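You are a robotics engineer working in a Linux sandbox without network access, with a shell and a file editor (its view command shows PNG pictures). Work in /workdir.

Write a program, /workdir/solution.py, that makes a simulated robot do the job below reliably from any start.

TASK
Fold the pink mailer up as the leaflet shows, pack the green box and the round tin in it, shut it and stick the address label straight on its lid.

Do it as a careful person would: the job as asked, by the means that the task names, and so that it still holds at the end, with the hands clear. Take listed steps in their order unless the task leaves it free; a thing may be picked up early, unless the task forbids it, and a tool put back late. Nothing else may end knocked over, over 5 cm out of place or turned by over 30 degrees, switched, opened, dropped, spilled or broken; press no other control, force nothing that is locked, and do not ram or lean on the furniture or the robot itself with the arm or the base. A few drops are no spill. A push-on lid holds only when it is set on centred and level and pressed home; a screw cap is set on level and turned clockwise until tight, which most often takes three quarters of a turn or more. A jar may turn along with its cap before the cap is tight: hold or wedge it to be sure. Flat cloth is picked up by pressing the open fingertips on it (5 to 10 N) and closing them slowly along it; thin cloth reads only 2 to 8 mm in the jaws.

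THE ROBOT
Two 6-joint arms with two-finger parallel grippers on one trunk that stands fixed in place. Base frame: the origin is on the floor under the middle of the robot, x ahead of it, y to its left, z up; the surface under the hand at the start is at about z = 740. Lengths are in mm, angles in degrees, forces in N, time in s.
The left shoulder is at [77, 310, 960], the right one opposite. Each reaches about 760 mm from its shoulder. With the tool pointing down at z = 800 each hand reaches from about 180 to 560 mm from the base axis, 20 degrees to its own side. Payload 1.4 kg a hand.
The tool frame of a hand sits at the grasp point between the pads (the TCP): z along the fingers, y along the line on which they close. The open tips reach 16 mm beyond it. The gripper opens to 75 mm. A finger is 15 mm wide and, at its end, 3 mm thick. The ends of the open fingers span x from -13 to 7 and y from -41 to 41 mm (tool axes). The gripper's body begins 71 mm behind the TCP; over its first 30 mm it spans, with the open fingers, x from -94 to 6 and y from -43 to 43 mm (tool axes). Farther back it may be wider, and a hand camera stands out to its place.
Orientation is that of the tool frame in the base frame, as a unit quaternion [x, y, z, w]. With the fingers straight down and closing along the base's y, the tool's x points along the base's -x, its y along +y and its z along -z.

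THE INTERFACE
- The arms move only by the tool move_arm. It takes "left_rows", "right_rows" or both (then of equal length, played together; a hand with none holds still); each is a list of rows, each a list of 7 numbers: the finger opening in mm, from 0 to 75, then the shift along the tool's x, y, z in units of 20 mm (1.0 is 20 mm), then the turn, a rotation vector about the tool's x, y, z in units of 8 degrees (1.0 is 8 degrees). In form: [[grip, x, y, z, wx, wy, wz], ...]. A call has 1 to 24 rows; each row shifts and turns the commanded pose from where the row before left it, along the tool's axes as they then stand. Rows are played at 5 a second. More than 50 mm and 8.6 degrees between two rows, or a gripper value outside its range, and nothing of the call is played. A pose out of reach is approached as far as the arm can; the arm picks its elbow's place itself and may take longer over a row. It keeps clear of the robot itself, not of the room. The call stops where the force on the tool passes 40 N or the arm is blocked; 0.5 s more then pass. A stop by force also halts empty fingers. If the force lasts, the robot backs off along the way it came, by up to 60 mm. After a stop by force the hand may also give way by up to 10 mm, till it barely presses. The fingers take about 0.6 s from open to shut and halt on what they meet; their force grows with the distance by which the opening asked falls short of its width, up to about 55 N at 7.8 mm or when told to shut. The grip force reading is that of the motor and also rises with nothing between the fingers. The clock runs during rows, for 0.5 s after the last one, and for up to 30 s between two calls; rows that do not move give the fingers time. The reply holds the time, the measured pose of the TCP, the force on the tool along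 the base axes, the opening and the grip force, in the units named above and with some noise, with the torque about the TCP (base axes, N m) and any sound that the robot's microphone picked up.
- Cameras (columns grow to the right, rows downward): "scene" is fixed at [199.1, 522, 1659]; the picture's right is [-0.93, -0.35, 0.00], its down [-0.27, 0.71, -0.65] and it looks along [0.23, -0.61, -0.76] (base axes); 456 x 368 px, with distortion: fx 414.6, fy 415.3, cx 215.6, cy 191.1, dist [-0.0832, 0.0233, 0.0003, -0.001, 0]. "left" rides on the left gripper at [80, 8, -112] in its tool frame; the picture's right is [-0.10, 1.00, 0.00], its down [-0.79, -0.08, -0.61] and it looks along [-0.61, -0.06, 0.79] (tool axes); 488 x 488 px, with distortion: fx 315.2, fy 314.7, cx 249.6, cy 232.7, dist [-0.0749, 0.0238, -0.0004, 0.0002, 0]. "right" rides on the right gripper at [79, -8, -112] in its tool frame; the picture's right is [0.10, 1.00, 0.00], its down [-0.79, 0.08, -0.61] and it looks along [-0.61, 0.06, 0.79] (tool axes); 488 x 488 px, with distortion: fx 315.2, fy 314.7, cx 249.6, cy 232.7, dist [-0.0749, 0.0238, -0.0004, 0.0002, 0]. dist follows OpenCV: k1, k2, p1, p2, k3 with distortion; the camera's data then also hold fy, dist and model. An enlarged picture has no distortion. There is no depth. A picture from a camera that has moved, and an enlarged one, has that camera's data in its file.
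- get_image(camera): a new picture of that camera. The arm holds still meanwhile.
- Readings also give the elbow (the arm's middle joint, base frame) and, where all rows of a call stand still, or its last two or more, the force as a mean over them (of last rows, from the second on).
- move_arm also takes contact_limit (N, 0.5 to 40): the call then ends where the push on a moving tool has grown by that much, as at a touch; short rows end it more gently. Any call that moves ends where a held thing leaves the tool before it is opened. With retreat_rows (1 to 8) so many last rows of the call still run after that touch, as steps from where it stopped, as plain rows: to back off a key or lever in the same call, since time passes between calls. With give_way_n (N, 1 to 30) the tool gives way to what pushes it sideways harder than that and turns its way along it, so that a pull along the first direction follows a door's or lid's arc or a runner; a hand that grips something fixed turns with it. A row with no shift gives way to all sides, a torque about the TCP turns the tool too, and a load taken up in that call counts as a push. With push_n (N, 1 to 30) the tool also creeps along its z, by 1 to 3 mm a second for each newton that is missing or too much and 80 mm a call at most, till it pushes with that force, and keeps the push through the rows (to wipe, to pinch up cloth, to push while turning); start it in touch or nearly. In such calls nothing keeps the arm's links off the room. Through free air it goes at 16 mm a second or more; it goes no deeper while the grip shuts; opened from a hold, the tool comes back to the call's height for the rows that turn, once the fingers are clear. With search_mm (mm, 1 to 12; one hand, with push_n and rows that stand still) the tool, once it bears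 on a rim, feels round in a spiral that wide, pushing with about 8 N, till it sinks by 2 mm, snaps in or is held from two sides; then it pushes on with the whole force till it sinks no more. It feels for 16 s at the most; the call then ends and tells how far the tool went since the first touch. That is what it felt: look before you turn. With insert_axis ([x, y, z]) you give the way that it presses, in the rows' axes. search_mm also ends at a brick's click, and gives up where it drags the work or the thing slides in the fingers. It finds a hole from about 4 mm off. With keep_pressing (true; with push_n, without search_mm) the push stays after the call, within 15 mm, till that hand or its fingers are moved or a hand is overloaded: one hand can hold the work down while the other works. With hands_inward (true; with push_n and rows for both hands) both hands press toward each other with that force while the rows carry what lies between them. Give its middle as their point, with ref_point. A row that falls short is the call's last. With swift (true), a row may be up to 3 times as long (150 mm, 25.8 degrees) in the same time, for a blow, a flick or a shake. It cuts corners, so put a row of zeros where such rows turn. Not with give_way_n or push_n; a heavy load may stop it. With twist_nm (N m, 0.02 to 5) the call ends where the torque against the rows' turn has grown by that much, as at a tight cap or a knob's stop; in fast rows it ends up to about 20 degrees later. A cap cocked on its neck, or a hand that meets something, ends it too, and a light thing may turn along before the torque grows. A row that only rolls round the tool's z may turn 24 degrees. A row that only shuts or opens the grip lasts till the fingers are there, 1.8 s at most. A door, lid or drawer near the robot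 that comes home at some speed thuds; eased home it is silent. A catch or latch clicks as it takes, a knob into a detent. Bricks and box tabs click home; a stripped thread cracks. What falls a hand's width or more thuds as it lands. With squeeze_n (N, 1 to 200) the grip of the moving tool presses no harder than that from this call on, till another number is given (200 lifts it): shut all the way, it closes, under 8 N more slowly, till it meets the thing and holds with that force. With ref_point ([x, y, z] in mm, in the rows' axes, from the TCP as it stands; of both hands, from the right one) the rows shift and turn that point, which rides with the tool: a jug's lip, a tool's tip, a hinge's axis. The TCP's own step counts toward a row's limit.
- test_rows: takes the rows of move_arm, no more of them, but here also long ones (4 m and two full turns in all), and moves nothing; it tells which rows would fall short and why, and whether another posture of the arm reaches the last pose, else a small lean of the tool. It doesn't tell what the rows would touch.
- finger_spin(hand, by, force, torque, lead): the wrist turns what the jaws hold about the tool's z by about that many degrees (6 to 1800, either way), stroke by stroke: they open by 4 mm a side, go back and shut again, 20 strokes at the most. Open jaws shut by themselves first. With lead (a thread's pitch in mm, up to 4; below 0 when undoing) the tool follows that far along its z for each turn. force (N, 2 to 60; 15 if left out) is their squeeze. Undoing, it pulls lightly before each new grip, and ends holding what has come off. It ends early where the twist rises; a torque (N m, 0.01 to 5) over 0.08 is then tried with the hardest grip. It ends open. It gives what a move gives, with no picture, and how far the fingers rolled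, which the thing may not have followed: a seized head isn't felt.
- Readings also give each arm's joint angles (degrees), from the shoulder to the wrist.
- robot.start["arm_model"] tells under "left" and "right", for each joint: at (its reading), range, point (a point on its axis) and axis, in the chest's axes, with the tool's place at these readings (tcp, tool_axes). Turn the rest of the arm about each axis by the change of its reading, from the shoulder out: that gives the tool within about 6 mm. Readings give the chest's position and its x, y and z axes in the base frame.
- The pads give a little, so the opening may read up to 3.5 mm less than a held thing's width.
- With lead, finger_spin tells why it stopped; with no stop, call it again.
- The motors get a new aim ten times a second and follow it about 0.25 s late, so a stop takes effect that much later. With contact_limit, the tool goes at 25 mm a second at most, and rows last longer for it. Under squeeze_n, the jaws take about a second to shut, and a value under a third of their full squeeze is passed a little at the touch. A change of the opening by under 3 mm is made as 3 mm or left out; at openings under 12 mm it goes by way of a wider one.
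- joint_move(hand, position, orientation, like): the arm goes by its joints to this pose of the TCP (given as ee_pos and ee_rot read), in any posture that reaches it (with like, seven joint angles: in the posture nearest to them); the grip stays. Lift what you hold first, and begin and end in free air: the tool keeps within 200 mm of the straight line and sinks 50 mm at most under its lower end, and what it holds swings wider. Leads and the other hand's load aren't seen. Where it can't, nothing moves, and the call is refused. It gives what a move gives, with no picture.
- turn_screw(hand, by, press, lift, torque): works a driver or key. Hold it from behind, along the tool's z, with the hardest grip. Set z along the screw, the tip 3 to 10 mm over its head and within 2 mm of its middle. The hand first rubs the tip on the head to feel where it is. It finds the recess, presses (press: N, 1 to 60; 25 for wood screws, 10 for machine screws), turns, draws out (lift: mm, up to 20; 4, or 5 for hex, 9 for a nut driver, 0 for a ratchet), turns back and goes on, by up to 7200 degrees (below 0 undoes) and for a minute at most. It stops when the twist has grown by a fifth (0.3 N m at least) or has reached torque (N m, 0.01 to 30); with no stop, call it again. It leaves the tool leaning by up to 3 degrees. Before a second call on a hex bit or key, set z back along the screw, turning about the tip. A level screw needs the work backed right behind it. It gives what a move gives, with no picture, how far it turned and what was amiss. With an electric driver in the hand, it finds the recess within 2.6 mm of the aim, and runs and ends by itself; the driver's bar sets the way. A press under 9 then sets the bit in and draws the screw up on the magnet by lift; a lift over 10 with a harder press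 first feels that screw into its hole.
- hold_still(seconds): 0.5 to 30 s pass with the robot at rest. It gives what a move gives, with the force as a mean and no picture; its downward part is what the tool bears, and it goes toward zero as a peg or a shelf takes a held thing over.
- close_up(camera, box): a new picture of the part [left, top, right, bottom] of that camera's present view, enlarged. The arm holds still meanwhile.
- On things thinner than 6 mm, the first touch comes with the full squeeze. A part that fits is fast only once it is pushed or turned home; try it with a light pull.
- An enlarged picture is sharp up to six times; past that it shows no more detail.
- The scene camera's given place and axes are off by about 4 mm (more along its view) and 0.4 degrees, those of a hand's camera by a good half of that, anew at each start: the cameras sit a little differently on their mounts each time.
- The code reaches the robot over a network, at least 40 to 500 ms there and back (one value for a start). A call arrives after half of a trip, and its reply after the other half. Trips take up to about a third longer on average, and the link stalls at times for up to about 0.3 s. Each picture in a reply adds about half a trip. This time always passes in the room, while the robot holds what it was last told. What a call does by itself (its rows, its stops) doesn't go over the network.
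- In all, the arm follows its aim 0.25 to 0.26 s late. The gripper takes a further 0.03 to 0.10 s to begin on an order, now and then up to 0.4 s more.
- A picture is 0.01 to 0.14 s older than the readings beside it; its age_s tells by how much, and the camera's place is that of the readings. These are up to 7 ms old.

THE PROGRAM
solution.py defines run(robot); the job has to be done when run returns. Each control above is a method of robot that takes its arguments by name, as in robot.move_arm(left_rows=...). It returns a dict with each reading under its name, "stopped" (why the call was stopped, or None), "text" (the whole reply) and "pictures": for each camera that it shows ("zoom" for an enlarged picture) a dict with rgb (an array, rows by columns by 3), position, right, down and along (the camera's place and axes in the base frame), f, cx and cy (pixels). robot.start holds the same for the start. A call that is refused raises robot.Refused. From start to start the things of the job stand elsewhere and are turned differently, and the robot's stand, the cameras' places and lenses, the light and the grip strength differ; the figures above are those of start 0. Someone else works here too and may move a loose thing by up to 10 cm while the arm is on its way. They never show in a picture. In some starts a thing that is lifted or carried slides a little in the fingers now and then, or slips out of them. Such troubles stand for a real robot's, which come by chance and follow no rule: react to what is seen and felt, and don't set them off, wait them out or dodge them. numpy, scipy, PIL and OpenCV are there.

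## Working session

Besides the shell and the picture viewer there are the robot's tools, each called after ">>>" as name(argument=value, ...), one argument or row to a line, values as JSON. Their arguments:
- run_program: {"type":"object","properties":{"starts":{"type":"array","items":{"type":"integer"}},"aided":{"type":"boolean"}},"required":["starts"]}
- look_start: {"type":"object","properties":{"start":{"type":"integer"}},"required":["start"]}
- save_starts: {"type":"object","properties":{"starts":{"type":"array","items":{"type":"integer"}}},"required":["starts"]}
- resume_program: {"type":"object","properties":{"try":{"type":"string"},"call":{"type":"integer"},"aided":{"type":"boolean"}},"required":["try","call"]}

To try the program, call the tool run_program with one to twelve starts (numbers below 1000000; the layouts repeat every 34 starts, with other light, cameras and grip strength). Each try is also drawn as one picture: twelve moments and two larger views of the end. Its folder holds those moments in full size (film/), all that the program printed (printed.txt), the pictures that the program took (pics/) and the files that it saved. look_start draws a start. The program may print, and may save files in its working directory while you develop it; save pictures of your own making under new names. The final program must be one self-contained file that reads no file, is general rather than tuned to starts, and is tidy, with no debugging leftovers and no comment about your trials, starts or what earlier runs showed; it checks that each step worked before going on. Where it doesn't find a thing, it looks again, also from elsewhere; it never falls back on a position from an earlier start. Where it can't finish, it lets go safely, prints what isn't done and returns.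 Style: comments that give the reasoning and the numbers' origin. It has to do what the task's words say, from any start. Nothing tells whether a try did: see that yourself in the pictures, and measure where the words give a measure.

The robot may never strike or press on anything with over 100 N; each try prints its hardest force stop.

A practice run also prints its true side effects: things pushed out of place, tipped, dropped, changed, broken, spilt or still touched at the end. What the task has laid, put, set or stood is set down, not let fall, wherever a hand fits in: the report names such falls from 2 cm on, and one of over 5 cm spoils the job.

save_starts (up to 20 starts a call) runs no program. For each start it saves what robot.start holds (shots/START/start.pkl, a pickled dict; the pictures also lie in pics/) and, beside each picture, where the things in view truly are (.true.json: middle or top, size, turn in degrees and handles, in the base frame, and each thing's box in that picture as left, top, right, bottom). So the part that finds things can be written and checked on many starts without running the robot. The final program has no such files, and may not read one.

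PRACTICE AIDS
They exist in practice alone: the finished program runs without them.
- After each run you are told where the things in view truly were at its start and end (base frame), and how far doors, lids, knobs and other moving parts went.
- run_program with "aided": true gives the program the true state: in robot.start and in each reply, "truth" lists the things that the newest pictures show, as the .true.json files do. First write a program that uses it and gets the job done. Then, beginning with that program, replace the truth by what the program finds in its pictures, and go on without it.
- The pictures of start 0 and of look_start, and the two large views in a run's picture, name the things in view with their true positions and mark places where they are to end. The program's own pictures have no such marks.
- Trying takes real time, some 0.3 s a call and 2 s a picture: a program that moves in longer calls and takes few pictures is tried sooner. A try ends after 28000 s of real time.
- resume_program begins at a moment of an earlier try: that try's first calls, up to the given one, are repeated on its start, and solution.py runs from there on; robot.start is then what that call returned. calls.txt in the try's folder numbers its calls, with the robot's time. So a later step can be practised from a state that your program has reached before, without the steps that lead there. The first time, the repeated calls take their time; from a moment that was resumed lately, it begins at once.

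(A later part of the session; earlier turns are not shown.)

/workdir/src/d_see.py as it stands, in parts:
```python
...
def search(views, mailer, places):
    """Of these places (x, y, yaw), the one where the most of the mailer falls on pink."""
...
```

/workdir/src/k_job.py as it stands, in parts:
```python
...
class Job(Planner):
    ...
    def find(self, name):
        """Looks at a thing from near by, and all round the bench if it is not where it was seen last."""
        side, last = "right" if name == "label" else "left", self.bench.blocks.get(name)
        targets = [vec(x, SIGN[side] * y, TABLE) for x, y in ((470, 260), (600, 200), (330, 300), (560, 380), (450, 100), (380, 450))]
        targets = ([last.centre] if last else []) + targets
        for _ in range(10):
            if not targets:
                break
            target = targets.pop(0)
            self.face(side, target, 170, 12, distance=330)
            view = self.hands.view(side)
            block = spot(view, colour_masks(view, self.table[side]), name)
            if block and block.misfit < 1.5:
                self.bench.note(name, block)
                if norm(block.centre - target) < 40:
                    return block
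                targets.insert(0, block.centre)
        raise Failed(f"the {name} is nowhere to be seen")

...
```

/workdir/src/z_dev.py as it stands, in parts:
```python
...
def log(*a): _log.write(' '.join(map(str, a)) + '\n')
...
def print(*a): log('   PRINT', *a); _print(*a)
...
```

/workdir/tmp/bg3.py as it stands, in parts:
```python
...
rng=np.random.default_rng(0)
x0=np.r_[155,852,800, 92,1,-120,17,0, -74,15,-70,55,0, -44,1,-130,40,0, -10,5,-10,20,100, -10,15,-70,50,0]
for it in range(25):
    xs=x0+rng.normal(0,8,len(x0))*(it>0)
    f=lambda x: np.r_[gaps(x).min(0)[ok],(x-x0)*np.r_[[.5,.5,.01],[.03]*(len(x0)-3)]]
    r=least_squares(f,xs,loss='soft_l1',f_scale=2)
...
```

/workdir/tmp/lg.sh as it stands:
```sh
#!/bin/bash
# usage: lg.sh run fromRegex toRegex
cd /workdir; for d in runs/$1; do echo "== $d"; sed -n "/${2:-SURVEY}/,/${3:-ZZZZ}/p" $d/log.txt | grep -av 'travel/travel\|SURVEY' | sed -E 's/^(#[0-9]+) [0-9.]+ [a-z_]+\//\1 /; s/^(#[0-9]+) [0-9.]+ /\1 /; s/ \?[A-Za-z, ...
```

```bash
cd /workdir; cat src/c_model.py src/d_see.py
```

```text
# ---------------------------------------------------------------------------- the mailer
# Its own axes: u runs towards the lid, v to the left, z up, from the table under the base's middle.

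CARD = 2.8  # thickness of the board


class Panel:
    """A convex piece of the flat blank, hinged to its parent along a line through `hinge`."""

    def __init__(self, parent, hinge, out, outline):
        self.parent, self.hinge, self.out = parent, vec(*hinge, CARD / 2), vec(*out, 0)
        self.axis = cross(self.out, UP)
        corners = np.c_[outline, np.full(len(outline), CARD / 2)]
        if cross(corners, np.roll(corners, -1, 0))[:, 2].sum() < 0:
            corners = corners[::-1]
        sides = np.roll(corners, -1, 0) - corners
        self.corners, self.normals = corners, unit(cross(sides, UP))
        self.offsets = (corners * self.normals).sum(1)
        steps = [(k, (np.arange(n) + 0.5) / n) for k, n in enumerate(np.round(norm(sides) / 6).astype(int)) if n]
        self.rim = np.vstack([corners[k] + np.outer(f, sides[k]) for k, f in steps])
        self.rim_normals = np.vstack([np.tile(self.normals[k], (len(f), 1)) for k, f in steps])
        face = grid(np.arange(-108, 270, 18), np.arange(-207, 210, 18), [CARD / 2])
        self.face = face[self.beside(face) < -2]

    def beside(self, points):
        """How far points of the flat blank lie outside this panel."""
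        return (points @ self.normals.T - self.offsets).max(-1)


def blank():
    """The panels, measured on pictures of the flat blank."""
    def both(half):
        return half + [(u, -v) for u, v in half[::-1]]

    rounding = [(250 + 18.5 * cosd(a), 54 + 18.5 * sind(a)) for a in np.linspace(90, 0, 5)]
    panels = {
        "base": Panel(None, (0, 0), (1, 0), both([(-54, 88.3), (54, 88.3)])),
        "front": Panel("base", (-54, 0), (-1, 0), both([(-111.5, 85.3), (-54, 85.3)])),
        "back": Panel("base", (54, 0), (1, 0), both([(54, 85.3), (111.8, 85.3)])),
        "lid": Panel("back", (112, 0), (1, 0), both([(112, 77.5), (216, 77.5)])),
        "tuck": Panel("lid", (216, 0), (1, 0), both([(216, 72.5)] + rounding)),
    }
    ear = [(57, 85.3), (57, 131), (61, 135), (94.5, 135), (108.5, 110.3), (110.3, 85.3)]
    wing = [(114, 77.5), (119, 92), (126, 102), (136, 110.5), (159, 126), (193, 126), (209, 77.5)]
    for side, s in SIGN.items():
        for name, parent, crease, outline in (
                ("front ear", "front", 85, [(-u, v) for u, v in ear]),
                ("back ear", "back", 85, ear),
                ("wing", "lid", 77, wing),
                ("outer", "base", 88.3, [(-55.5, 88.3), (-55.5, 146.3), (55.5, 146.3), (55.5, 88.3)]),
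                ("top", side + " outer", 146.3, [(-51.2, 146.3), (-51, 153.1), (51, 153.1), (51.2, 146.3)]),
                ("inner", side + " top", 153.1, [(-51, 153.1), (-48.4, 209.4), (48.4, 209.4), (51, 153.1)])):
            panels[f"{side} {name}"] = Panel(parent, (0, s * crease), (0, s), [(u, s * v) for u, v in outline])
    for name, panel in panels.items():
        # A rim point is on a cut edge unless the panel's parent or child goes on from there.
        kin = [p for n, p in panels.items() if n == panel.parent or p.parent == name]
        panel.cut = np.min([p.beside(panel.rim + panel.rim_normals) for p in kin], 0) > 0
        panel.line = [name] + (panels[panel.parent].line if panel.parent else [])
    return panels


def padded(kind):
    """The panels' corners, normals or offsets in one array; those with fewer corners repeat some."""
    return np.array([getattr(panel, kind)[np.arange(12).clip(0, len(panel.corners) - 1)] for panel in PANELS.values()])


PANELS = blank()
CORNERS, NORMALS, OFFSETS = (padded(kind) for kind in ("corners", "normals", "offsets"))
RIM, RIM_NORMALS, CUT = (np.concatenate([getattr(panel, kind) for panel in PANELS.values()]) for kind in ("rim", "rim_normals", "cut"))
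OWNER = np.repeat(np.arange(len(PANELS)), [len(panel.rim) for panel in PANELS.values()])


class Mailer:
    """Where the mailer's base lies, and how far each crease is folded (degrees from flat)."""

    def __init__(self, origin, R, folds=None):
        self.origin, self.R = np.array(origin, float), R
        self.folds = {name: 0.0 for name in PANELS} | (folds or {})
        self.yaw = atand(R[1, 0], R[0, 0])
        # For each panel (R, t), which take a point of the flat blank to where it now is.
        self.frames = {}
        creases = turn([panel.axis * self.folds[name] for name, panel in PANELS.items()])
        for (name, panel), crease in zip(PANELS.items(), creases):
            Q, t = self.frames.get(panel.parent, (R, self.origin))
            self.frames[name] = Q @ crease, t + (Q - Q @ crease) @ panel.hinge
        self.turns, self.shifts = (np.array(part) for part in zip(*self.frames.values()))

    def folded(self, folds):
        return Mailer(self.origin, self.R, self.folds | folds)

    def placed(self, x, y, yaw):
        return Mailer((x, y, TABLE), rz(yaw), self.folds)

    @property
    def place(self):
        return vec(*self.origin[:2], self.yaw)

    def at(self, *point):
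        return self.origin + self.R @ point

    def spot(self, name, u, v):
        """Where this point of the flat blank now is."""
        R, t = self.frames[name]
        return R @ [u, v, CARD / 2] + t

    def points(self, kind):
        """All the panels' rim or face points."""
        return np.vstack([getattr(PANELS[name], kind) @ R.T + t for name, (R, t) in self.frames.items()])

    def gap(self, spheres):
        gaps = []
        for name, (R, t) in self.frames.items():
            p = (spheres[..., :3] - t) @ R
            gaps.append(np.hypot(np.maximum(PANELS[name].beside(p), 0), p[..., 2] - CARD / 2) - spheres[..., 3])
        return np.min(gaps, 0).min(-1) - CARD / 2

    def hits(self, eye, points):
        """For each panel and point: how far before the point the ray from the eye meets the panel
        (below 0: behind the point; NaN: it misses)."""
        start, way = (eye - self.shifts)[:, None] @ self.turns, (points - eye) @ self.turns
        share = (CARD / 2 + np.sign(start[..., 2]) * CARD / 2 - start[..., 2]) / (way[..., 2] + 1e-9)
        inside = (NORMALS @ inverse(start + share[..., None] * way) < OFFSETS[..., None]).all(1) & (share > 0)
        return np.where(inside, (1 - share) * norm(points - eye), np.nan)

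    def edges(self, eye):
        """Where pink ends, seen from the eye: along the silhouette, and on both sides of a cut edge,
        whose flutes are cream. Gives points, ways out of the pink, and each one's panel number."""
        R = self.turns[OWNER]
        rim, out, face = apply(R, RIM) + self.shifts[OWNER], apply(R, RIM_NORMALS), R[..., 2]
        sight = unit(eye - rim)
        facing = (face * sight).sum(1)
        near = rim + face * np.sign(facing)[:, None] * CARD / 2
        far = 2 * rim - near
        across = unit(cross(cross(face, out), sight))
        across *= np.sign((across * out).sum(1))[:, None]
        others = np.arange(len(PANELS))[:, None] != OWNER
        shown = ~((self.hits(eye, near) > 2) & others).any(0) & (np.abs(facing) > np.where(CUT, 0.2, 0.02))
        cream = CUT & ((out * sight).sum(1) > 0.45)
        beyond = np.where(others, self.hits(eye, np.where(cream[:, None], far, near) + 2.5 * across), np.nan)
        backed, covered = np.isfinite(beyond).any(0), (beyond > -2.5).any(0)
        first, second = shown & (cream | ~backed) & ~covered, shown & cream & backed & ~covered
        return np.vstack([near[first], far[second]]), np.vstack([across[first], -across[second]]), np.r_[OWNER[first], OWNER[second]]


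# ---------------------------------------------------------------------------- seeing

def sample(image, pixels, outside=0.0):
    return map_coordinates(image, np.moveaxis(pixels[..., ::-1], -1, 0), order=1, cval=outside)


def pick(mask, pixels):
    """The mask's values at the nearest pixels; 0 outside the picture."""
    k = (pixels + 1.5).clip(0, np.array(mask.shape[::-1]) + 1).astype(int)
    return np.pad(mask, 1)[k[..., 1], k[..., 0]]


class View:
    """A picture, the place of its camera, and the robot's spheres that may hide things in it."""

    def __init__(self, picture, robot):
        self.rgb = np.asarray(picture["rgb"])
        self.eye = np.array(picture["position"], float)
        self.R = Rotation.from_matrix(np.array([picture[k] for k in ("right", "down", "along")]).T).as_matrix()
        self.focal = vec(picture["f"], picture.get("fy", picture["f"]))
        self.middle = vec(picture["cx"], picture["cy"])
        self.dist = np.array(picture.get("dist", np.zeros(5)), float)
        self.robot = robot
        # Red plus blue over green tells the board from the table, the wall and white paper
        # in any light: it reads 0.19 to 0.35 of red plus green on the board and under 0.06 on those.
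        # In an overexposed picture red cannot pass 255, which leaves less of the difference.
        r, g, b = cv2.split(cv2.GaussianBlur(self.rgb.astype(np.float32), (0, 0), 0.7))
        self.tint = r + b - 2 * g
        room = 0.62 * np.maximum(255 - g, 9)
        self.pink = (self.tint > np.minimum(0.115 * (r + g), room)) & (r - g > np.minimum(18, room)) & (b > 0.8 * g)
        # The gripper, the stand and the feeder are nearly black, and may hide the board's edge.
        dark = cv2.erode(((np.maximum(r, g) < 85) & ~self.pink).astype(np.uint8), np.ones((5, 5)))
        self.dark = cv2.dilate(dark, np.ones((13, 13))) > 0
        # What a pixel says for the mailer being there: 1 if it is pink, 0 if the robot may be in the way.
        hidden = self.dark.astype(np.uint8)
        for pixel, depth, radius in zip(self.project(robot[:, :3]), (robot[:, :3] - self.eye) @ self.R[:, 2], robot[:, 3]):
            if depth > 25:
                cv2.circle(hidden, pixel.astype(int).tolist(), int(self.focal[0] * (radius + 4) / depth), 1, -1)
        self.votes = np.where(self.pink, 1, hidden.astype(np.int8) - 1).astype(np.int8)
        self.border = self.tree = None

    def project(self, points):
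        d = (points - self.eye) @ self.R
        xy = (d[..., :2] / np.maximum(d[..., 2:], 1e-3)).clip(-1.5, 1.5)
        k1, k2, p1, p2, _ = self.dist
        r2 = (xy ** 2).sum(-1, keepdims=True)
        xy = xy * (1 + k1 * r2 + k2 * r2 ** 2 + 2 * (xy @ [p2, p1])[..., None]) + r2 * [p2, p1]
        return xy * self.focal + self.middle

    def onto(self, pixels, z):
        """The points at height z that these pixels show."""
        xy = cv2.undistortPoints(((pixels - self.middle) / self.focal).reshape(-1, 1, 2), np.eye(3), self.dist)
        rays = np.c_[xy[:, 0], np.ones(len(xy))] @ self.R.T
        return self.eye + rays * (z - self.eye[2]) / np.minimum(rays[:, 2:], -1e-3)

    def within(self, pixels):
        return ((pixels > 3) & (pixels < np.array(self.rgb.shape[1::-1]) - 4)).all(-1)

    def sees(self, points, margin=5):
        """Which points are in the picture, and not behind the robot or within margin of its outline."""
        rays, centres = points - self.eye, self.robot[:, :3] - self.eye
        along = unit(rays) @ centres.T
        near = (centres ** 2).sum(1) - along ** 2 < (self.robot[:, 3] + margin * np.minimum(along / 200, 1)) ** 2
        pixels = self.project(points)
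        return self.within(pixels) & ~pick(self.dark, pixels) & ~(near & (along > 25) & (along < norm(rays)[:, None] + 5)).any(1)

    def contour(self):
        """The border of the pink, to a part of a pixel: points and ways out of it."""
        if self.border is None:
            mask = self.pink.astype(np.uint8)
            pixels = np.argwhere((mask > cv2.erode(mask, cv2.getStructuringElement(cv2.MORPH_CROSS, (3, 3)))) & ~self.dark)[:, ::-1]
            soft = cv2.GaussianBlur(mask.astype(np.float32), (0, 0), 1.3)
            ways = -unit(np.stack([cv2.Sobel(soft, -1, *d)[pixels[:, 1], pixels[:, 0]] for d in ((1, 0), (0, 1))], -1))
            steps = np.arange(-2.5, 3.6, 0.5)
            profile = sample(self.tint, pixels[:, None] + steps[:, None] * ways[:, None])
            fall = profile[:, :-2] - profile[:, 2:]
            weight = np.maximum(fall - 0.5 * fall.max(1, keepdims=True), 1e-6)
            points = pixels + (weight @ steps[1:-1] / weight.sum(1))[:, None] * ways
            self.border = np.vstack([points, [-1e3, -1e3]]), np.vstack([ways, [1, 0]])
        return self.border

    def agreement(self, mailer):
        """How well this state of the mailer explains the picture, counted in edge points that are found;
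        30 pixels of its outline filled with pink count for as much."""
        shape = np.zeros(self.votes.shape, np.int8)
        for corners in self.project(CORNERS @ inverse(mailer.turns) + mailer.shifts[:, None]):
            cv2.fillConvexPoly(shape, np.round(corners * 4).astype(np.int32), 1, shift=2)
        if self.tree is None:
            self.tree = cKDTree(np.hstack(self.contour()) * [1, 1, 4, 4])
        points, ways, _ = mailer.edges(self.eye)
        pixels = self.project(points)
        far = self.tree.query(np.c_[pixels, 4 * unit(self.project(points + ways) - pixels)], distance_upper_bound=9)[0]
        seen = self.within(pixels) & ~pick(self.dark, pixels) & (pick(self.votes, pixels) | (far < 3) != 0)
        return (shape * self.votes).sum() / 30 + (1.4 * np.exp(-(far[seen] / 4) ** 2) - 0.4).sum()


def search(views, mailer, places):
    """Of these places (x, y, yaw), the one where the most of the mailer falls on pink."""
    local = (mailer.points("face") - mailer.origin) @ mailer.R
    points = local @ inverse(rz(places[:, 2])) + np.c_[places[:, :2], np.full(len(places), mailer.origin[2])][:, None]
    score = np.zeros(len(places))
    for view in views:
        score += pick(np.where(view.votes < 0, -2, view.votes), view.project(points)).sum(1)  # a miss counts double
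    return mailer.placed(*places[score.argmax()])


def around(place, reach, step, swing, turn_step):
    shifts = np.arange(-reach, reach + 0.1, step)
    return place + grid(shifts, shifts, np.arange(-swing, swing + 0.1, turn_step))


def fit(views, guess, loose=None, free=(8, 8, 0.3, 0.1, 0.1, 4), gates=(12, 9, 6, 4, 3, 2, 1.5)):
    """Moves the model until its edges lie on those in the pictures. `free` is how far the guess may
    be off (shift, then turn, along x, y, z), `loose` the same for named creases; edges are matched
    within the gates (mm). The result has `support`, the share of its visible edges that was found,
    `found`, their number, and `doubt`, the covariance of the pose and those creases."""
    loose = loose or {}
    prior = 1 / np.r_[free, list(loose.values())] ** 2
    moves = np.array([[name in panel.line for name in loose] for panel in PANELS.values()]).reshape(len(PANELS), -1)
    x, mailer = np.zeros(len(prior)), guess
    for gate in gates:
        normal, pull, misses, owners = np.diag(prior), -prior * x, [], []
        for view in views:
            points, ways, owner = mailer.edges(view.eye)
            keep = view.sees(points)
            points, ways, owner = points[keep], ways[keep], owner[keep]
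            pixels = view.project(points)
            step = view.project(points + ways) - pixels
            scale, (border, border_ways) = norm(step), view.contour()
            # Nearest in place and direction: a quarter turn counts like twice the gate.
            weight = 1.4 * gate * (np.median(scale) if len(scale) else 1)
            far, nearest = cKDTree(np.c_[border, weight * border_ways]).query(np.c_[pixels, weight * unit(step)])
            slope = np.stack([((view.project(points + d) - pixels) * border_ways[nearest]).sum(1) for d in np.eye(3)], -1)
            slope = np.maximum((slope * ways).sum(1), 0.3 * scale)
            miss = ((border[nearest] - pixels) * border_ways[nearest]).sum(1) / slope
            miss = np.where(far < 1.6 * gate * scale + 1.5, miss, 99)
            columns = [ways, np.radians(cross(points - mailer.origin, ways))]
            for k, name in enumerate(loose):
                R, t = mailer.frames[name]
                lever = cross(points - R @ PANELS[name].hinge - t, ways) @ (R @ PANELS[name].axis)
                columns.append(np.radians(lever * moves[owner, k])[:, None])
            J = np.hstack(columns)
            trust = np.maximum(1 - (miss / (1.6 * gate)) ** 2, 0) ** 2 / (0.7 + gate / 4) ** 2
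            normal, pull = normal + (J.T * trust) @ J, pull + J.T @ (trust * miss)
            misses.append(miss)
            owners.append(owner)
        x = x + np.linalg.solve(normal, pull)
        mailer = Mailer(guess.origin + x[:3], turn(x[3:6]) @ guess.R,
                        guess.folds | {name: guess.folds[name] + d for name, d in zip(loose, x[6:])})
    found, owners = np.abs(np.concatenate(misses)) < 1.6, np.concatenate(owners)
    mailer.found, mailer.support, mailer.doubt = found.sum(), found.sum() / max(len(found), 1), np.linalg.inv(normal)
    mailer.confirmed = {name for k, name in enumerate(PANELS) if found[owners == k].sum() >= max(5, 0.6 * (owners == k).sum())}
    return mailer


RANGES = {"back": (0, 110, 6), "lid": (-18, 100, 6), "tuck": (-10, 125, 10), "front": (0, 110, 7), "ear": (-50, 115, 10),
          "wing": (-10, 115, 10), "outer": (0, 90, 8), "top": (0, 90, 12), "inner": (0, 100, 12)}
SIDE_STATES = ((0, 0, 0), (20, 0, 0), (44, 24, 0), (44, 50, 0), (48, 52, 63), (68, 54, 70), (84, 56, 76))


def refold(views, mailer, confirmed, gains):
    """Tries each crease whose panel was not found where expected at all angles it may have. A change
    must be worth so many edge points as `gains` tells, so a panel that does not show is left as it is."""
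    def agreement(state):
        return sum(view.agreement(state) for view in views)

    def attempt(name, changes):
        nonlocal mailer, best
        score, state = max(((agreement(state), state) for state in map(mailer.folded, changes)), key=lambda pair: pair[0])
        if score > best + gains[name]:
            mailer, best = state, score

    best = agreement(mailer)
    for side in SIDES:
        names = [f"{side} {name}" for name in ("outer", "top", "inner")]
        if names[2] in gains and names[2] not in confirmed:
            attempt(names[0], [dict(zip(names, state)) for state in SIDE_STATES])
    for name in gains:
        if name.replace("top", "inner") not in confirmed or name == "back" and "lid" not in confirmed:
            first, last, step = RANGES[name.split()[-1]]
            attempt(name, [{name: angle} for angle in range(first, last + 1, step)])
            if name == "back":  # the wall alone, the lid keeping its direction
                attempt(name, [{"back": mailer.folds["back"] + d, "lid": mailer.folds["lid"] - d} for d in range(-30, 31, 6)])
    return mailer


def recognise(views, expected, tilt, gains):
    """The state of the mailer that explains the views best. The search starts close round the
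    expected one, and widens to a hand's breadth and more while too few edges are found.
    Only the creases named in `gains` may have changed."""
    def refine(guess, gates):
        loose = {name: 3 if name in ("lid", "tuck") else 6 for name in gains}
        return fit(views, guess, loose, (10, 10, tilt, tilt, tilt, 4), gates)

    results = []
    for places in (around(expected.place, 24, 6, 6, 3), expected.place[None], around(expected.place, 64, 8, 16, 4),
                   around(expected.place, 144, 12, 36, 6)):
        guess = search(views, expected, places)
        state = refine(guess, (9, 6, 4, 3, 2))
        for _ in range(3):
            # What was not found goes back to its expected angle, lest it stay on an edge that is not its own.
            kept = state.folded({name: guess.folds[name] for name in PANELS if not any(name in PANELS[k].line for k in state.confirmed)})
            guess = refold(views, kept, state.confirmed, gains)
            state = refine(guess, (6, 4, 3, 2, 1.5) if guess is not kept else (2, 1.5))
            if guess is kept:
                break
        results.append((sum(view.agreement(state) for view in views), len(results), state))
        if max(results)[2].support > 0.75:
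            break
    return max(results)[2]
```

```bash
cd /workdir; for s in 243 252 264 268; do echo == $s; sed -n '/ck2 /,/ck8 /p' runs/101_start$s/log.txt | grep -a 'LOOK' | sed -E 's/.*(#[0-9]+) LOOK.*(\{.*\}).*tilt/\1 \2/; s/\|.*//' | cut -c1-150 | sed -n '3,12p'; done; ls runs/101_start243/pics | tail -12 | tr '\n' ' '
```

```text
== 243
#170 {} 0 F=89 B=71 Lfe=91 Lbe=82 Rfe=-13 Rbe=-1 ?tuck,Lo,Lt,Li,Lw 
#181 {Ro: -10} 0 F=88 B=71 Lfe=91 Lbe=82 Lw=13 Rfe=-13 ?tuck,Rbe,Rt,Ri,Rw 
#190 {} 0 F=88 B=72 Lfe=91 Lbe=82 Lw=13 Rfe=-13 Rbe=77 ?tuck,Ro,Rt,Ri,Rw 
#199 {} 0 F=88 B=72 Lfe=91 Lbe=82 Lw=13 Rfe=91 Rbe=77 ?tuck,Ro,Rt,Ri,Rw 
#206 {} 0 F=88 B=72 Lfe=91 Lbe=82 Lo=1 Lw=13 Rfe=91 Rbe=77 ?tuck,Ro,Rt,Ri,Rw 
#219 {} 0 F=88 B=72 Lfe=90 Lbe=82 Lw=13 Rfe=91 Rbe=77 ?tuck,Ro,Rt,Ri,Rw 
#224 {Lfe: -100, Rfe: 5, Rt: 15, Ri: -14} 0 tuck=1 Lfe=90 Lw=13 Rfe=91 Rbe=77 Ro=42 Rt=9 Ri=13 Rw=3 ?F,B,Lbe,Lo,Lt,Li 
#231 {Lfe: -100} 0 F=88 B=88 lid=3 tuck=1 Lfe=90 Lbe=82 Lw=5 Rw=3 ?Rfe,Rbe,Ro,Rt,Ri 
#246 {F: -13, Lfe: -80, Lo: 47, Lt: 51, Li: 62, Rfe: -47, Rbe: -57, Rt: 10, Ri: -13} 74 F=85 Lfe=90 Lo=1 Lt=1 Rfe=85 Rbe=77 Ro=50 Rt=9 Ri=13 ?B,lid,tu
#249 {F: -13, B: -97, Lfe: -80, Lo: 51, Rfe: -46, Rbe: -48, Ro: -7, Rt: 41, Ri: -13, Rw: -24} 74 F=85 B=74 Lfe=90 Lo=1 Rfe=85 Rbe=77 Ro=50 Rt=9 Ri=13 
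== 252
#156 {Lfe: -7} 0 F=88 B=70 Lfe=92 Lbe=87 Rfe=-14 Rbe=-1 ?tuck,Lo,Lt,Li,Lw 
#167 {Lfe: -7} 0 F=88 B=70 Lfe=92 Lbe=87 Lw=7 Rfe=-14 ?tuck,Rbe,Rt,Ri,Rw 
#176 {Lfe: -7} 0 F=88 B=70 lid=-1 Lfe=92 Lbe=87 Lw=7 Rfe=-14 Rbe=85 ?tuck,Ro,Rt,Ri,Rw 
#185 {Lfe: -7} 0 F=88 B=70 lid=-1 Lfe=92 Lbe=87 Lw=7 Rfe=92 Rbe=85 ?tuck,Ro,Rt,Ri,Rw 
#192 {Lfe: -7, Lo: -6} 0 F=88 B=71 lid=-1 Lfe=92 Lbe=87 Lo=1 Lw=7 Rfe=92 Rbe=85 ?tuck,Ro,Rt,Ri,Rw 
#205 {Lfe: -7} 0 F=88 B=71 lid=-1 Lfe=92 Lbe=87 Lo=1 Lw=7 Rfe=92 Rbe=85 ?tuck,Ro,Rt,Ri,Rw 
#210 {Rt: 7} 0 Lfe=92 Lbe=87 Lw=7 Rfe=92 Rbe=85 Ro=43 Rt=22 Ri=1 ?F,B,lid,Lo,Lt,Li 
#217 {} 0 F=88 B=90 lid=2 tuck=1 Lfe=92 Lbe=86 Lw=4 ?Rfe,Rbe,Ro,Rt,Ri 
#233 {Rfe: -24, Rbe: -140, Rt: -21, Ri: -26} 0 Lfe=92 Lbe=86 Lw=7 Rfe=90 Rbe=90 Ro=90 Rt=76 Ri=103 ?F,B,Lo,Lt,Li 
#242 {Ri: -27} 0 F=88 B=89 Lfe=92 Lbe=86 Lw=7 Rfe=90 Ri=103 ?tuck,Rbe,Ro,Rt,Rw 
== 264
#185 {} 0 F=88 B=67 lid=-2 Lfe=91 Lbe=91 Rfe=-24 Rbe=-1 ?tuck,Lo,Lt,Li,Lw 
#196 {} 0 F=88 B=68 lid=-1 Lfe=91 Lbe=91 Lw=7 Rfe=-23 ?tuck,Rbe,Rt,Ri,Rw 
#205 {} 0 F=89 B=69 Lfe=90 Lbe=91 Lw=7 Rfe=-23 Rbe=83 ?tuck,Ro,Rt,Ri,Rw 
#214 {} 0 F=89 B=69 Lfe=90 Lbe=91 Lw=7 Rfe=90 Rbe=83 ?tuck,Rt,Ri,Rw 
#218 {Li: 6} 0 F=89 B=69 Lfe=90 Lbe=91 Lw=7 Rfe=90 Rbe=83 ?tuck,Ro,Rt,Ri,Rw 
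#231 {Li: 6} 0 F=88 B=69 Lfe=90 Lbe=91 Lw=7 Rfe=90 Rbe=83 ?tuck,Ro,Rt,Ri,Rw 
#236 {Rt: 7, Ri: -5} 0 Lfe=90 Lbe=91 Lw=7 Rfe=90 Rbe=83 Ro=42 Rt=22 Ri=1 Rw=1 ?F,B,Lo,Lt,Li 
#243 {} 0 F=87 B=89 lid=2 tuck=1 Lfe=90 Lbe=91 Lw=4 Rw=1 ?Rfe,Rbe,Ro,Rt,Ri 
#257 {} 0 B=88 lid=1 tuck=1 Lfe=90 Lbe=91 Lw=7 Rt=82 Rw=1 ?F,Rfe,Rbe,Ro,Ri 
#264 {} 0 F=88 B=88 lid=1 tuck=1 Lfe=90 Lbe=91 Ro=90 Rt=82 Ri=97 Rw=1 ?Lt,Li,Lw,Rfe,Rbe 
== 268
#194 {Rt: -6} 0 F=88 B=71 Lfe=91 Lbe=87 Rfe=-4 Rbe=-1 ?tuck,Lo,Lt,Li,Lw 
#199 {} 0 F=85 tuck=1 Lfe=91 Lbe=87 Lw=7 Rfe=-4 Rbe=-1 ?B,lid,Lo,Lt,Li 
#217 {} 0 F=88 B=71 Lfe=91 Lbe=87 Lw=7 Rfe=-4 ?tuck,Rbe,Rt,Ri,Rw 
#226 {} 0 F=89 B=71 lid=-1 Lfe=91 Lbe=87 Lw=7 Rfe=-4 Rbe=79 ?tuck,Ro,Rt,Ri,Rw 
#235 {Lt: 6} 0 F=88 B=71 lid=-1 Lfe=91 Lbe=87 Lw=7 Rfe=89 Rbe=79 ?tuck,Ro,Rt,Ri,Rw 
#242 {Lt: 6} 0 F=88 B=71 lid=-1 Lfe=91 Lbe=87 Lw=7 Rfe=89 Rbe=79 ?tuck,Ro,Rt,Ri,Rw 
#255 {Lt: 6} 0 F=88 B=71 lid=-1 Lfe=91 Lbe=87 Lw=7 Rfe=89 Rbe=79 ?tuck,Ro,Rt,Ri,Rw 
#260 {Rt: 5, Rw: 70} 0 tuck=1 Lfe=91 Lbe=87 Lw=7 Rfe=89 Rbe=79 Ro=42 Rt=23 Ri=1 ?F,B,lid,Lo,Lt,Li 
#267 {} 0 F=85 B=89 lid=3 tuck=2 Lfe=91 Lbe=87 Lw=5 ?Rfe,Rbe,Ro,Rt,Ri 
#279 {} 0 B=89 lid=1 tuck=1 Lfe=90 Lbe=87 Lw=6 Rt=81 ?F,Rfe,Rbe,Ro,Ri 
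276_left.json 276_left.png 277_scene.json 277_scene.png 279_left.json 279_left.png 280_scene.json 280_scene.png 282_left.json 282_left.png 283_scene.json 283_scene.png 
```

```bash
cd /workdir; grep -a 'SURVEY\|SLIDE\|FIND\|nowhere\|slide' runs/101_start269/log.txt | cut -c1-230; W=130 tmp/lg.sh '101*271' 'ck0 ' 'ck1 ' | grep -a 'pinch_up [LR]6\|>>\|LOOK\|PRINT\|PLAN\|pinch_up [LR]10' | head -30; cat src/g_bench.py
```

```text
SURVEY [219.4 100.5   3.1] gauge (array([222.,  97.,   2.]), array([219.4, 100.5,   3.1])) edge 103.64030281587401 {'green box': (array([354.4, 342.4, 749. ]), -71), 'tin': (array([498.5, 329.5, 748.5]), -53), 'label': (array([ 43
#176 FIND green box [358.  341.7 749. ] -68.1 1.14 true [353.9 343.  113.1 749. ]
   SLIDE green box [358.  341.7 756. ] [-118.    33.3    0. ] [  0.3  -0.8 -10. ]
#178 300.1 choose/slide L2 at [  0.2 302.3  25.4] d [-3.4 -0.8 -0.6] r [-0.2  0.6 -0.2] F [ 2.6  0.1 -0.8] w 21.6 
#179 301.6 choose/slide L4 at [  0.6 302.4  19.3] d [-3.  -0.7  3.3] r [-0.2  0.5  0.1] F [-1.4 -1.   8.8] w 21.6 
#180 304.3 choose/slide L10 at [-104.7  323.4   22. ] d [21.7  7.6  6. ] r [ 1.3 -4.2 -0.8] F [4.4 0.2 5.2] w 21.6 
#181 305.9 choose/slide L4 at [-103.4  323.5   73. ] d [1.3 0.1 1.1] r [ 0.2 -0.3  0.1] F [-0.7  0.5 -2. ] w 21.6 
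   PRINT folding the right ears in: the green box is nowhere to be seen
#60 LOOK r sup 0.94 err [-2 1 0] {} moved [0 0 0] true [319.4 81.7 13.9] tilt 0 | 0.2s
#66 pinch_up R10 at [74.9 -93.9 -2.5] d [-0.7 -1.1 -0.3] r [-1 -0.5 -0.1] F [-3.6 -1.4 21 ] 
#68 pinch_up R6 at [75.4 -91.8 6.4] d [3.8 0.4 -2.9] r [0.3 -1.3 0.3] F [2.3 1.7 17.4] w 56.0 
#69 >> [316.4 81.7 12.9] tilt 0 
#73 LOOK r sup 0.93 err [-2 1 0] {} moved [-1 -1 -1] true [316.4 81.7 12.9] tilt 0 | 0.2s
#77 pinch_up R10 at [74.5 -93.2 -1.5] d [-1.1 -0.4 0.7] r [-1.8 -0.6 0 ] F [-4.1 -1.9 21 ] 
#79 pinch_up R6 at [77.6 -91.7 5.7] d [6 0.5 -3.6] r [-0.2 -0.7 0.2] F [3.6 1.7 17.1] w 55.7 
#80 >> [314.4 82.7 12.9] tilt 0
#84 LOOK r sup 0.94 err [-3 1 0] {} moved [0 0 0] true [314.4 82.7 12.9] tilt 0 | 0.2s
#88 pinch_up R10 at [73.7 -90.4 -1.7] d [-1.9 2.4 0.5] r [0.7 0.4 0.2] F [5.3 2.7 20.6] 
#90 pinch_up R6 at [74.8 -89.4 7.3] d [3.3 2.8 -2.1] r [0.3 -0.9 0 ] F [4.4 2.8 17.3] w 56.0 
#91 >> [309.4 82.7 11.9] tilt 0
#95 LOOK r sup 0.94 err [-1 0 0] {} moved [-2 -1 -1] true [309.4 82.7 11.9] tilt 0 | 0.3s
#99 pinch_up R10 at [75.7 -93.7 -1.3] d [0.1 -0.9 0.9] r [-1.7 -1.3 -0.2] F [-2 0.8 21.2] 
#101 pinch_up R6 at [78.6 -92.5 6 ] d [7.1 -0.2 -3.4] r [-0.6 -2 -0.1] F [3.4 1.4 16.8] w 55.1 
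#102 >> [308.4 82.7 11.9] tilt 0
#106 LOOK r sup 0.93 err [-2 1 0] {} moved [-1 0 0] true [307.4 82.7 11.9] tilt 0 | 0.2s
 PRINT raising the back wall: the blank's edge slips out of the jaws
#110 LOOK l sup 0.94 err [0 1 0] {} moved [2 -1 0] true [307.4 82.7 11.9] tilt 0 | 0.3s
#113 LOOK r sup 0.93 err [-1 0 0] {} moved [0 -1 0] true [307.4 82.7 11.9] tilt 0 | 0.3s
#119 pinch_up R10 at [75.9 -92.9 -2.1] d [0.3 -0.1 0.1] r [-1.2 -0.4 0.2] F [-5 -0.6 21.3] 
#121 pinch_up R6 at [76.2 -91 6.3] d [4.6 1.2 -3.1] r [-0.1 -0.5 0.6] F [2.7 1.1 18.3] w 56.8 
#122 >> [306.4 83.7 10.9] tilt 0 B=11 Rbe=15
#129 >> [308.4 84.7 7.9] tilt 0 B=11 lid=3 Lw=32 Rt=1
#131 >> [308.4 84.7 7.9] tilt 0 B=67 lid=8 Lw=16 Rt=1
 PLAN [306.6 83.1 11.8] -> [370 20 0] cost 149 () 0.3s
 PLAN [306.6 83.1 11.8] -> [370 20 0] cost 149 ('green box', 'tin') 0.2s
#140 LOOK r sup 0.93 err [-2 0 0] {} moved [3 -5 -1] true [373.3 14.6 -1.1] tilt 3 B=56 lid=9 Lw=4 | 0.3s
#141 >> [373.3 14.6 -1.1] tilt 3 B=56 lid=9 Lw=4
#147 >> [369.3 14.6 -0.1] tilt 0 Lbe=-10 Rbe=-10


# ---------------------------------------------------------------------------- the bench

def chroma(view):
    """The logarithms of red and of blue over green; shade and exposure leave them alone."""
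    c = np.log(cv2.GaussianBlur(view.rgb.astype(np.float32), (0, 0), 0.7) + 1)
    return c[..., [0, 2]] - c[..., 1:2]


def table_colour(views):
    """The table's chroma in one camera, taken from a band round the flat blank."""
    bands = []
    for view in views:
        away = cv2.distanceTransform((~view.pink).astype(np.uint8), cv2.DIST_L2, 3)
        bands.append(chroma(view)[(away > 6) & (away < 14) & ~view.dark & (view.rgb.max(-1) < 250)])
    return np.median(np.vstack(bands), 0)


def colour_masks(view, table):
    """Against the table's chroma, white and grey read (0.10, -0.09) and the green box (-0.3, -0.19)."""
    red, blue = np.moveaxis(chroma(view) - table, -1, 0)
    light = cv2.GaussianBlur(view.rgb[..., 1], (0, 0), 0.7).astype(float)
    bare = (np.hypot(red, blue) < 0.065) & (light > 85)
    level = np.median(light[bare]) if bare.sum() > 2000 else 1.05 * np.median(light[view.pink | (light > 120)])
    pale = (red - blue > 0.085) & (red > 0) & (red < 0.25)
    # Blur gives the dark box's outermost pixel the colour of its brighter surroundings.
    green = cv2.dilate(((red + blue < -0.2) & (blue < -0.03) & (light > 12)).astype(np.uint8), np.ones((3, 3)))
    return {"bare": bare & (light > 0.6 * level), "dark": light < 0.7 * level, "green box": green,
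            "tin": pale & (light > 0.55 * level), "label": pale & (light > min(1.02 * level, 235))}


BOX_CORNERS = grid([-0.5, 0.5], [-0.5, 0.5], [-0.5, 0.5])
ROUND = np.c_[cosd(np.arange(0, 360, 15)), sind(np.arange(0, 360, 15))]
# Each thing's size, the height of its middle over the table, and the corners of what shows of it
# (the tin's side mirrors the table, so only its lid counts).
THINGS = {"green box": (vec(106, 41, 18), 9, BOX_CORNERS),
          "tin": (vec(44, 44, 17), 8.5, np.c_[ROUND / 2, np.full(len(ROUND), 0.5)]),
          "label": (vec(80, 60, 0.3), 75.3, BOX_CORNERS)}


def spot(view, masks, name, floor=TABLE):
    """The patch of the thing's colour whose outline fits its shape best, as a Block; None if none fits
    to 2 mm. Outlines are compared by how far they reach in each of 24 directions."""
    size, height, corners = THINGS[name]
    mask = cv2.morphologyEx(masks[name].astype(np.uint8), cv2.MORPH_OPEN, cv2.getStructuringElement(cv2.MORPH_ELLIPSE, (5, 5)))
    found = []
    for patch in cv2.findContours(mask, cv2.RETR_LIST, cv2.CHAIN_APPROX_NONE)[0]:
        pixels = patch[:, 0].astype(float)
        if len(pixels) < 40 or not view.within(pixels).all():
            continue
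        middle, sides, yaw = cv2.minAreaRect(view.onto(pixels, floor + height + size[2] / 2)[:, :2].astype(np.float32))
        if not 0.75 < max(sides) / size[0] < 1.8 or not 0.75 < min(sides) / size[1] < 1.8:
            continue
        reach, scale = (pixels @ ROUND.T).max(0) + 0.5, norm(view.eye - [*middle, floor]) / view.focal[0]

        def misses(x):
            return scale * ((view.project(corners * size @ rz(x[2]).T + [*x[:2], floor + height]) @ ROUND.T).max(0) - reach)

        best = least_squares(misses, [*middle, yaw + 90 * (sides[0] < sides[1])], loss="soft_l1")
        block = Block((*best.x[:2], floor + height), wrap(best.x[2], 180), size)
        block.misfit, block.range = np.sqrt(np.mean(best.fun ** 2)), scale * view.focal[0]
        # Other white cards do not lie on a dark feeder.
        beside = view.project(block.centre + grid([10, 30, 50], [-42, 42], [0]) @ rz(block.yaw).T)
        if block.misfit < 2 and (name != "label" or pick(masks["dark"], beside).mean() > 0.6):
            found.append(block)
    return min(found, key=lambda block: block.misfit, default=None)


class Bench:
    """What stands round the mailer: heights over a grid of the table, and a few known blocks."""

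    CELL, CORNER, SHAPE = 10.0, vec(60, -700, TABLE), (85, 141, 40)
    CELLS = CORNER + CELL * grid(range(SHAPE[0]), range(SHAPE[1]), [0])

    def __init__(self, heights, edge=0.0):
        self.heights, self.edge, self.blocks = heights.reshape(self.SHAPE[:2]), edge, {}
        solid = self.CELL * np.arange(self.SHAPE[2]) < self.heights[..., None]
        self.field = self.CELL * (distance_transform_edt(~solid) - distance_transform_edt(solid).clip(1) + 0.5)

    def gap(self, spheres, skip=()):
        cells = np.moveaxis((spheres[..., :3] - self.CORNER) / self.CELL, -1, 0)
        gap = (map_coordinates(self.field, cells, order=1, mode="nearest") - spheres[..., 3]).min(-1)
        return np.min([gap] + [block.gap(spheres) for name, block in self.blocks.items() if name not in skip], 0)

    def note(self, name, block):
        self.blocks[name] = block
        if name == "label":  # it sticks out 25 mm from the top of its feeder
            self.blocks["feeder"] = Block(block.at(43, 0, -38), block.yaw, (118, 120, 75))


def survey(views, masks, blank, things):
    """The bench as these views show it: there is free air along every ray that ends on bare table."""
    levels = np.arange(0, 101, 10)
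    voxels = Bench.CELLS[:, None] + np.outer(levels, UP)
    flat = np.c_[Bench.CELLS, np.zeros(len(Bench.CELLS))][:, None]
    free, under = np.zeros(voxels.shape[:2], bool), blank.gap(flat) < 8
    for view, mask in zip(views, masks):
        # Opening the mask drops small blue patches, as on the leaflet; closing it drops the thin leads.
        bare = cv2.morphologyEx(mask["bare"].astype(np.uint8), cv2.MORPH_OPEN, np.ones((9, 9))) > 0
        free |= pick(bare, view.project(voxels)) & (norm(voxels - view.eye) < 3 * (view.eye[2] - voxels[..., 2]))
    clear = free[:, 0] | under
    for name, block in things.items():  # these have blocks of their own
        block = Block(block.at(43, 0, -75), block.yaw, (150, 150, 9)) if name == "label" else block
        clear |= block.gap(flat) < 25
    clear = clear.reshape(Bench.SHAPE[:2])
    x = Bench.CELLS[:, 0].reshape(clear.shape)
    edge = np.percentile(x[free[:, 0].reshape(clear.shape).argmax(0), 0][50:95], 20)
    clear |= x < edge + 40
    heights = np.where(free.any(1), levels[free.argmax(1)], 110).reshape(clear.shape)
    # What hides the table's far side is taken for an easel that leans back at 65 degrees.
    seen_to = np.maximum.accumulate(np.where(clear, x, 0), 0)
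    easel = np.where(seen_to > edge + 100, 20 + 2.2 * (x - np.maximum(seen_to, 450)), 0)
    heights = np.where(heights > 100, np.maximum(110, easel), heights)
    # The stand's plate may hide the table's near part; it reaches at least as far as the blank does.
    bench = Bench(np.where(clear, 0, heights), min(edge, blank.points("rim")[:, 0].min()))
    for name, block in things.items():
        bench.note(name, block)
    return bench
```

```bash
cd /workdir; cat > tmp/pt.py <<'E'
import glob,re,sys,numpy as np
for d in sorted(glob.glob('runs/09[5-9]_*')+glob.glob('runs/1*')):
    try: L=open(d+'/log.txt',errors='ignore').read().split('\n')
    except: continue
    err=None;a=None;k=0
    for l in L:
        m=re.search(r'LOOK.*? err \[(.*?)\]',l)
        if m: err=m[1]
        m=re.search(r'pinch_up ([LR])10 at .*? d \[(.*?)\] r \[(.*?)\]',l)
        if m: a=m; w=''
        m=re.search(r'pinch_up [LR]3 .* w (\S+)',l)
        if m: w=m[1]
        m=re.search(r'pinch_up [LR]6 .* w (\S+)',l)
        if m: w+=' '+m[1]; b=True
        if a and '>>' in l and ' ' in w:
            m=re.search(r' B=(\d+)',l); print(d[5:],k,a[1],'err',' '.join(err.split()),'| d',' '.join(a[2].split()),'| r',' '.join(a[3].split()),'| w',w,'B',m[1] if m else '--'); a=None;k+=1
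E
python3 tmp/pt.py | tail -42
```

```text
097_start184 1 R err 4. -1. 0. | d -0.8 -0.5 -0.1 | r -1.1 -0.6 0.1 | w 63.3 56.2 B 10
097_start187 0 R err 0. 0. 0. | d -0.1 -2.4 1.7 | r -0.8 -0.8 0.1 | w 65.0 56.8 B 10
097_start196 0 R err 0. 0. 0. | d 1.1 1.6 -2.3 | r -0.1 -0.4 -0.4 | w 65.3 55.6 B --
097_start196 1 R err 2. -0. 1. | d -0.2 2.7 -0.9 | r -0.1 -0. -0.6 | w 61.8 55.1 B --
097_start196 2 R err 2. 1. 0. | d -1.2 2.1 -2. | r 0.5 0.3 0.2 | w 64.8 57.0 B 12
097_start198 0 R err 0. 0. 0. | d -0.2 0.5 -1.4 | r -0.1 -0.1 -0.3 | w 64.0 57.3 B 11
097_start201 0 R err 0. 0. 0. | d -0.5 -0.8 1. | r -0.9 -0.6 0.3 | w 63.7 56.3 B 10
098_start207 0 R err 0. 0. 0. | d 0.3 -0.9 0.5 | r -0.6 -0.7 0.2 | w 64.0 55.8 B --
098_start207 1 R err 0. 0. 0. | d -0.4 -2.3 0.5 | r -1.8 -1.6 0.5 | w 63.2 56.2 B --
098_start207 2 R err 1. -1. 0. | d -1.4 -1.3 1.1 | r -0.3 0.4 0.1 | w 63.8 55.4 B --
098_start207 3 R err 1. -2. 1. | d -1.2 -3.5 1.6 | r -1.9 -1.2 0.4 | w 61.9 56.0 B 3
098_start207 4 R err 0. 0. 0. | d 1. -0.5 0.9 | r -0.6 -0.8 0.4 | w 63.8 57.3 B 8
098_start209 0 R err 0. 0. 0. | d 0.1 0.4 -0.2 | r -0.2 -0.1 -0.5 | w 63.1 57.3 B 11
098_start213 0 L err 0. 0. 0. | d 0.2 0.6 4.1 | r 0.4 -0.7 -0.1 | w 64.7 56.8 B 11
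098_start218 0 R err 0. 0. 0. | d 0.9 -0.1 0.1 | r -1.2 -0.4 -0.1 | w 62.8 56.0 B 10
098_start221 0 R err 0. 0. 0. | d 2. -1.5 0.7 | r -0.8 -0.8 0.2 | w 63.2 56.3 B 10
098_start232 0 R err 0. 0. 0. | d -1.2 1.8 -0.8 | r -0.2 0.2 -0.5 | w 63.4 56.1 B --
098_start232 1 R err 2. 0. 0. | d -0.6 1.5 -1.1 | r -0.6 -0.4 -0.6 | w 61.9 55.2 B --
098_start232 2 R err 0. 0. 1. | d -1.5 2.1 -1.7 | r 0.4 0.6 0.2 | w 63.4 57.1 B 12
101_start240 0 R err -1. 0. 0. | d -1.2 -2.1 0.4 | r -1. -0.3 -0.3 | w 64.0 56.4 B 11
101_start243 0 R err -1. 0. 0. | d -2. 0.1 0.8 | r -0.6 0.1 -0.4 | w 61.9 55.3 B --
101_start243 1 R err 0. -1. -0. | d -1.2 1.5 -0.8 | r -0.4 -0.5 -0.6 | w 63.3 56.0 B 8
101_start247 0 L err 1. 0. -0. | d -0.8 -0.7 4.8 | r 0.8 -0.5 0.3 | w 64.8 58.3 B 12
101_start248 0 R err -1. 0. 0. | d 0.9 0.7 0.2 | r -0.4 -0.5 -0.4 | w 64.4 55.4 B --
101_start248 1 R err -0. 0. 1. | d -0.7 0.9 1.7 | r -0.4 -0.1 -0.5 | w 61.4 55.4 B --
101_start248 2 R err -1. -1. 0. | d -0.8 0.9 0.9 | r 0.4 0.3 0.2 | w 64.4 55.4 B --
101_start248 3 R err -1. -0. 0. | d 0.3 0.7 2.3 | r -0.3 -0.3 -0.3 | w 61.1 57.8 B 9
101_start252 0 R err -0. 1. 0. | d 0.3 -1. 0.3 | r -1.1 -0.3 0.1 | w 64.1 56.9 B 11
101_start253 0 R err -1. -0. 0. | d 0.7 -0.3 0.2 | r -0.9 -0.8 0.2 | w 64.4 56.8 B 10
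101_start264 0 R err -0. 0. 0. | d -0.2 2.4 -1.8 | r 0.4 0. -0.5 | w 62.8 56.6 B 11
101_start265 0 R err -1. -0. 0. | d -2.2 -1.4 2.5 | r -0.8 0.2 -0.2 | w 61.7 55.2 B --
101_start265 1 R err -1. -0. 0. | d 0.4 0.9 0.5 | r -0.9 -0.6 -0. | w 62.3 55.5 B --
101_start265 2 R err -0. -1. 0. | d -1.3 -0.2 0.7 | r 0.3 0.7 -0. | w 63.9 57.0 B 11
101_start268 0 R err 0. 1. 0. | d -1.2 -0.3 -1. | r -0.8 -0. -0.4 | w 64.4 55.2 B --
101_start268 1 R err 1. -1. 1. | d -0.1 -0.1 0.5 | r -0.8 -0.2 -0.5 | w 62.3 55.9 B --
101_start268 2 R err 1. -1. 0. | d -2.6 1.3 -0.4 | r 0.2 0.6 0.1 | w 64.2 57.3 B 11
101_start269 0 R err 0. -1. -0. | d -1. -1.1 1.7 | r -0.9 -0.5 -0.1 | w 64.8 57.2 B 10
101_start271 0 R err -2. 1. 0. | d -0.7 -1.1 -0.3 | r -1. -0.5 -0.1 | w 63.2 56.0 B --
101_start271 1 R err -2. 1. 0. | d -1.1 -0.4 0.7 | r -1.8 -0.6 -0. | w 62.3 55.7 B --
101_start271 2 R err -3. 1. -0. | d -1.9 2.4 0.5 | r 0.7 0.4 0.2 | w 63.5 56.0 B --
101_start271 3 R err -1. 0. 0. | d 0.1 -0.9 0.9 | r -1.7 -1.3 -0.2 | w 62.1 55.1 B --
101_start271 4 R err -1. 0. -0. | d 0.3 -0.1 0.1 | r -1.2 -0.4 0.2 | w 63.8 56.8 B 11
```

```bash
cd /workdir; python3 - <<'E'
s=open('tmp/bg3.py').read()
s=s.replace("(x-x0)*np.r_[[.5,.5,.01],[.03]*(len(x0)-3)]","(x-x0)*np.r_[[9,9,9],[.03,9,.03,.03,9],[.03,.03,.03,.03,9]*4]").replace("x0=np.r_[155,852,800, 92,1,-120,17,0, -74,15,-70,55,0, -44,1,-130,40,0, -10,5,-10,20,100, -10,15,-70,50,0]","x0=np.r_[155,857,800, 96,0,-124,14,0, -84,44,-61,27,0, -40,0,-140,37,0, 0,25,-5,20,0, -7,36,-54,37,0]").replace("range(25)","range(10)")
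exec(s)
E
```

```text
264
440.2171627824593 [154.91 857.05 799.91]
[[  94.   -0. -125.   14.    0.]
 [ -83.   42.  -61.   28.    0.]
 [ -40.    2. -142.   38.    0.]
 [  -2.   35.   -1.   19.   -0.]
 [  -7.   34.  -53.   37.    0.]]
0 87 [-6. -4. -0.  3.  9.]
1 72 [-5. -2. -0.  2.  6.]
2 6 [-5. -3. -0.  7. 12.]
3 29 [-4. -2. -0.  2.  4.]
4 61 [-4. -3. -0.  3.  6.]
[(-13, 14), (-13, 14), (23, 0), (22, -1), (23, -1), (18, 1), (0, 14), (0, 14), (-16, 34)]
2 12 right [175.  13. 650.] [-0.3 -0.9 -0.3] [-0.1  0.3 -0.9] 38.0 157 [ 63.  51. 122.  -7.  74. -11.]
0 9 right [255. -58. 763.] [-0.3 -0.6 -0.7] [ 0.5  0.6 -0.7] 0.0 46 [ 52.  21. 161. -48.  90.  -6.]
```

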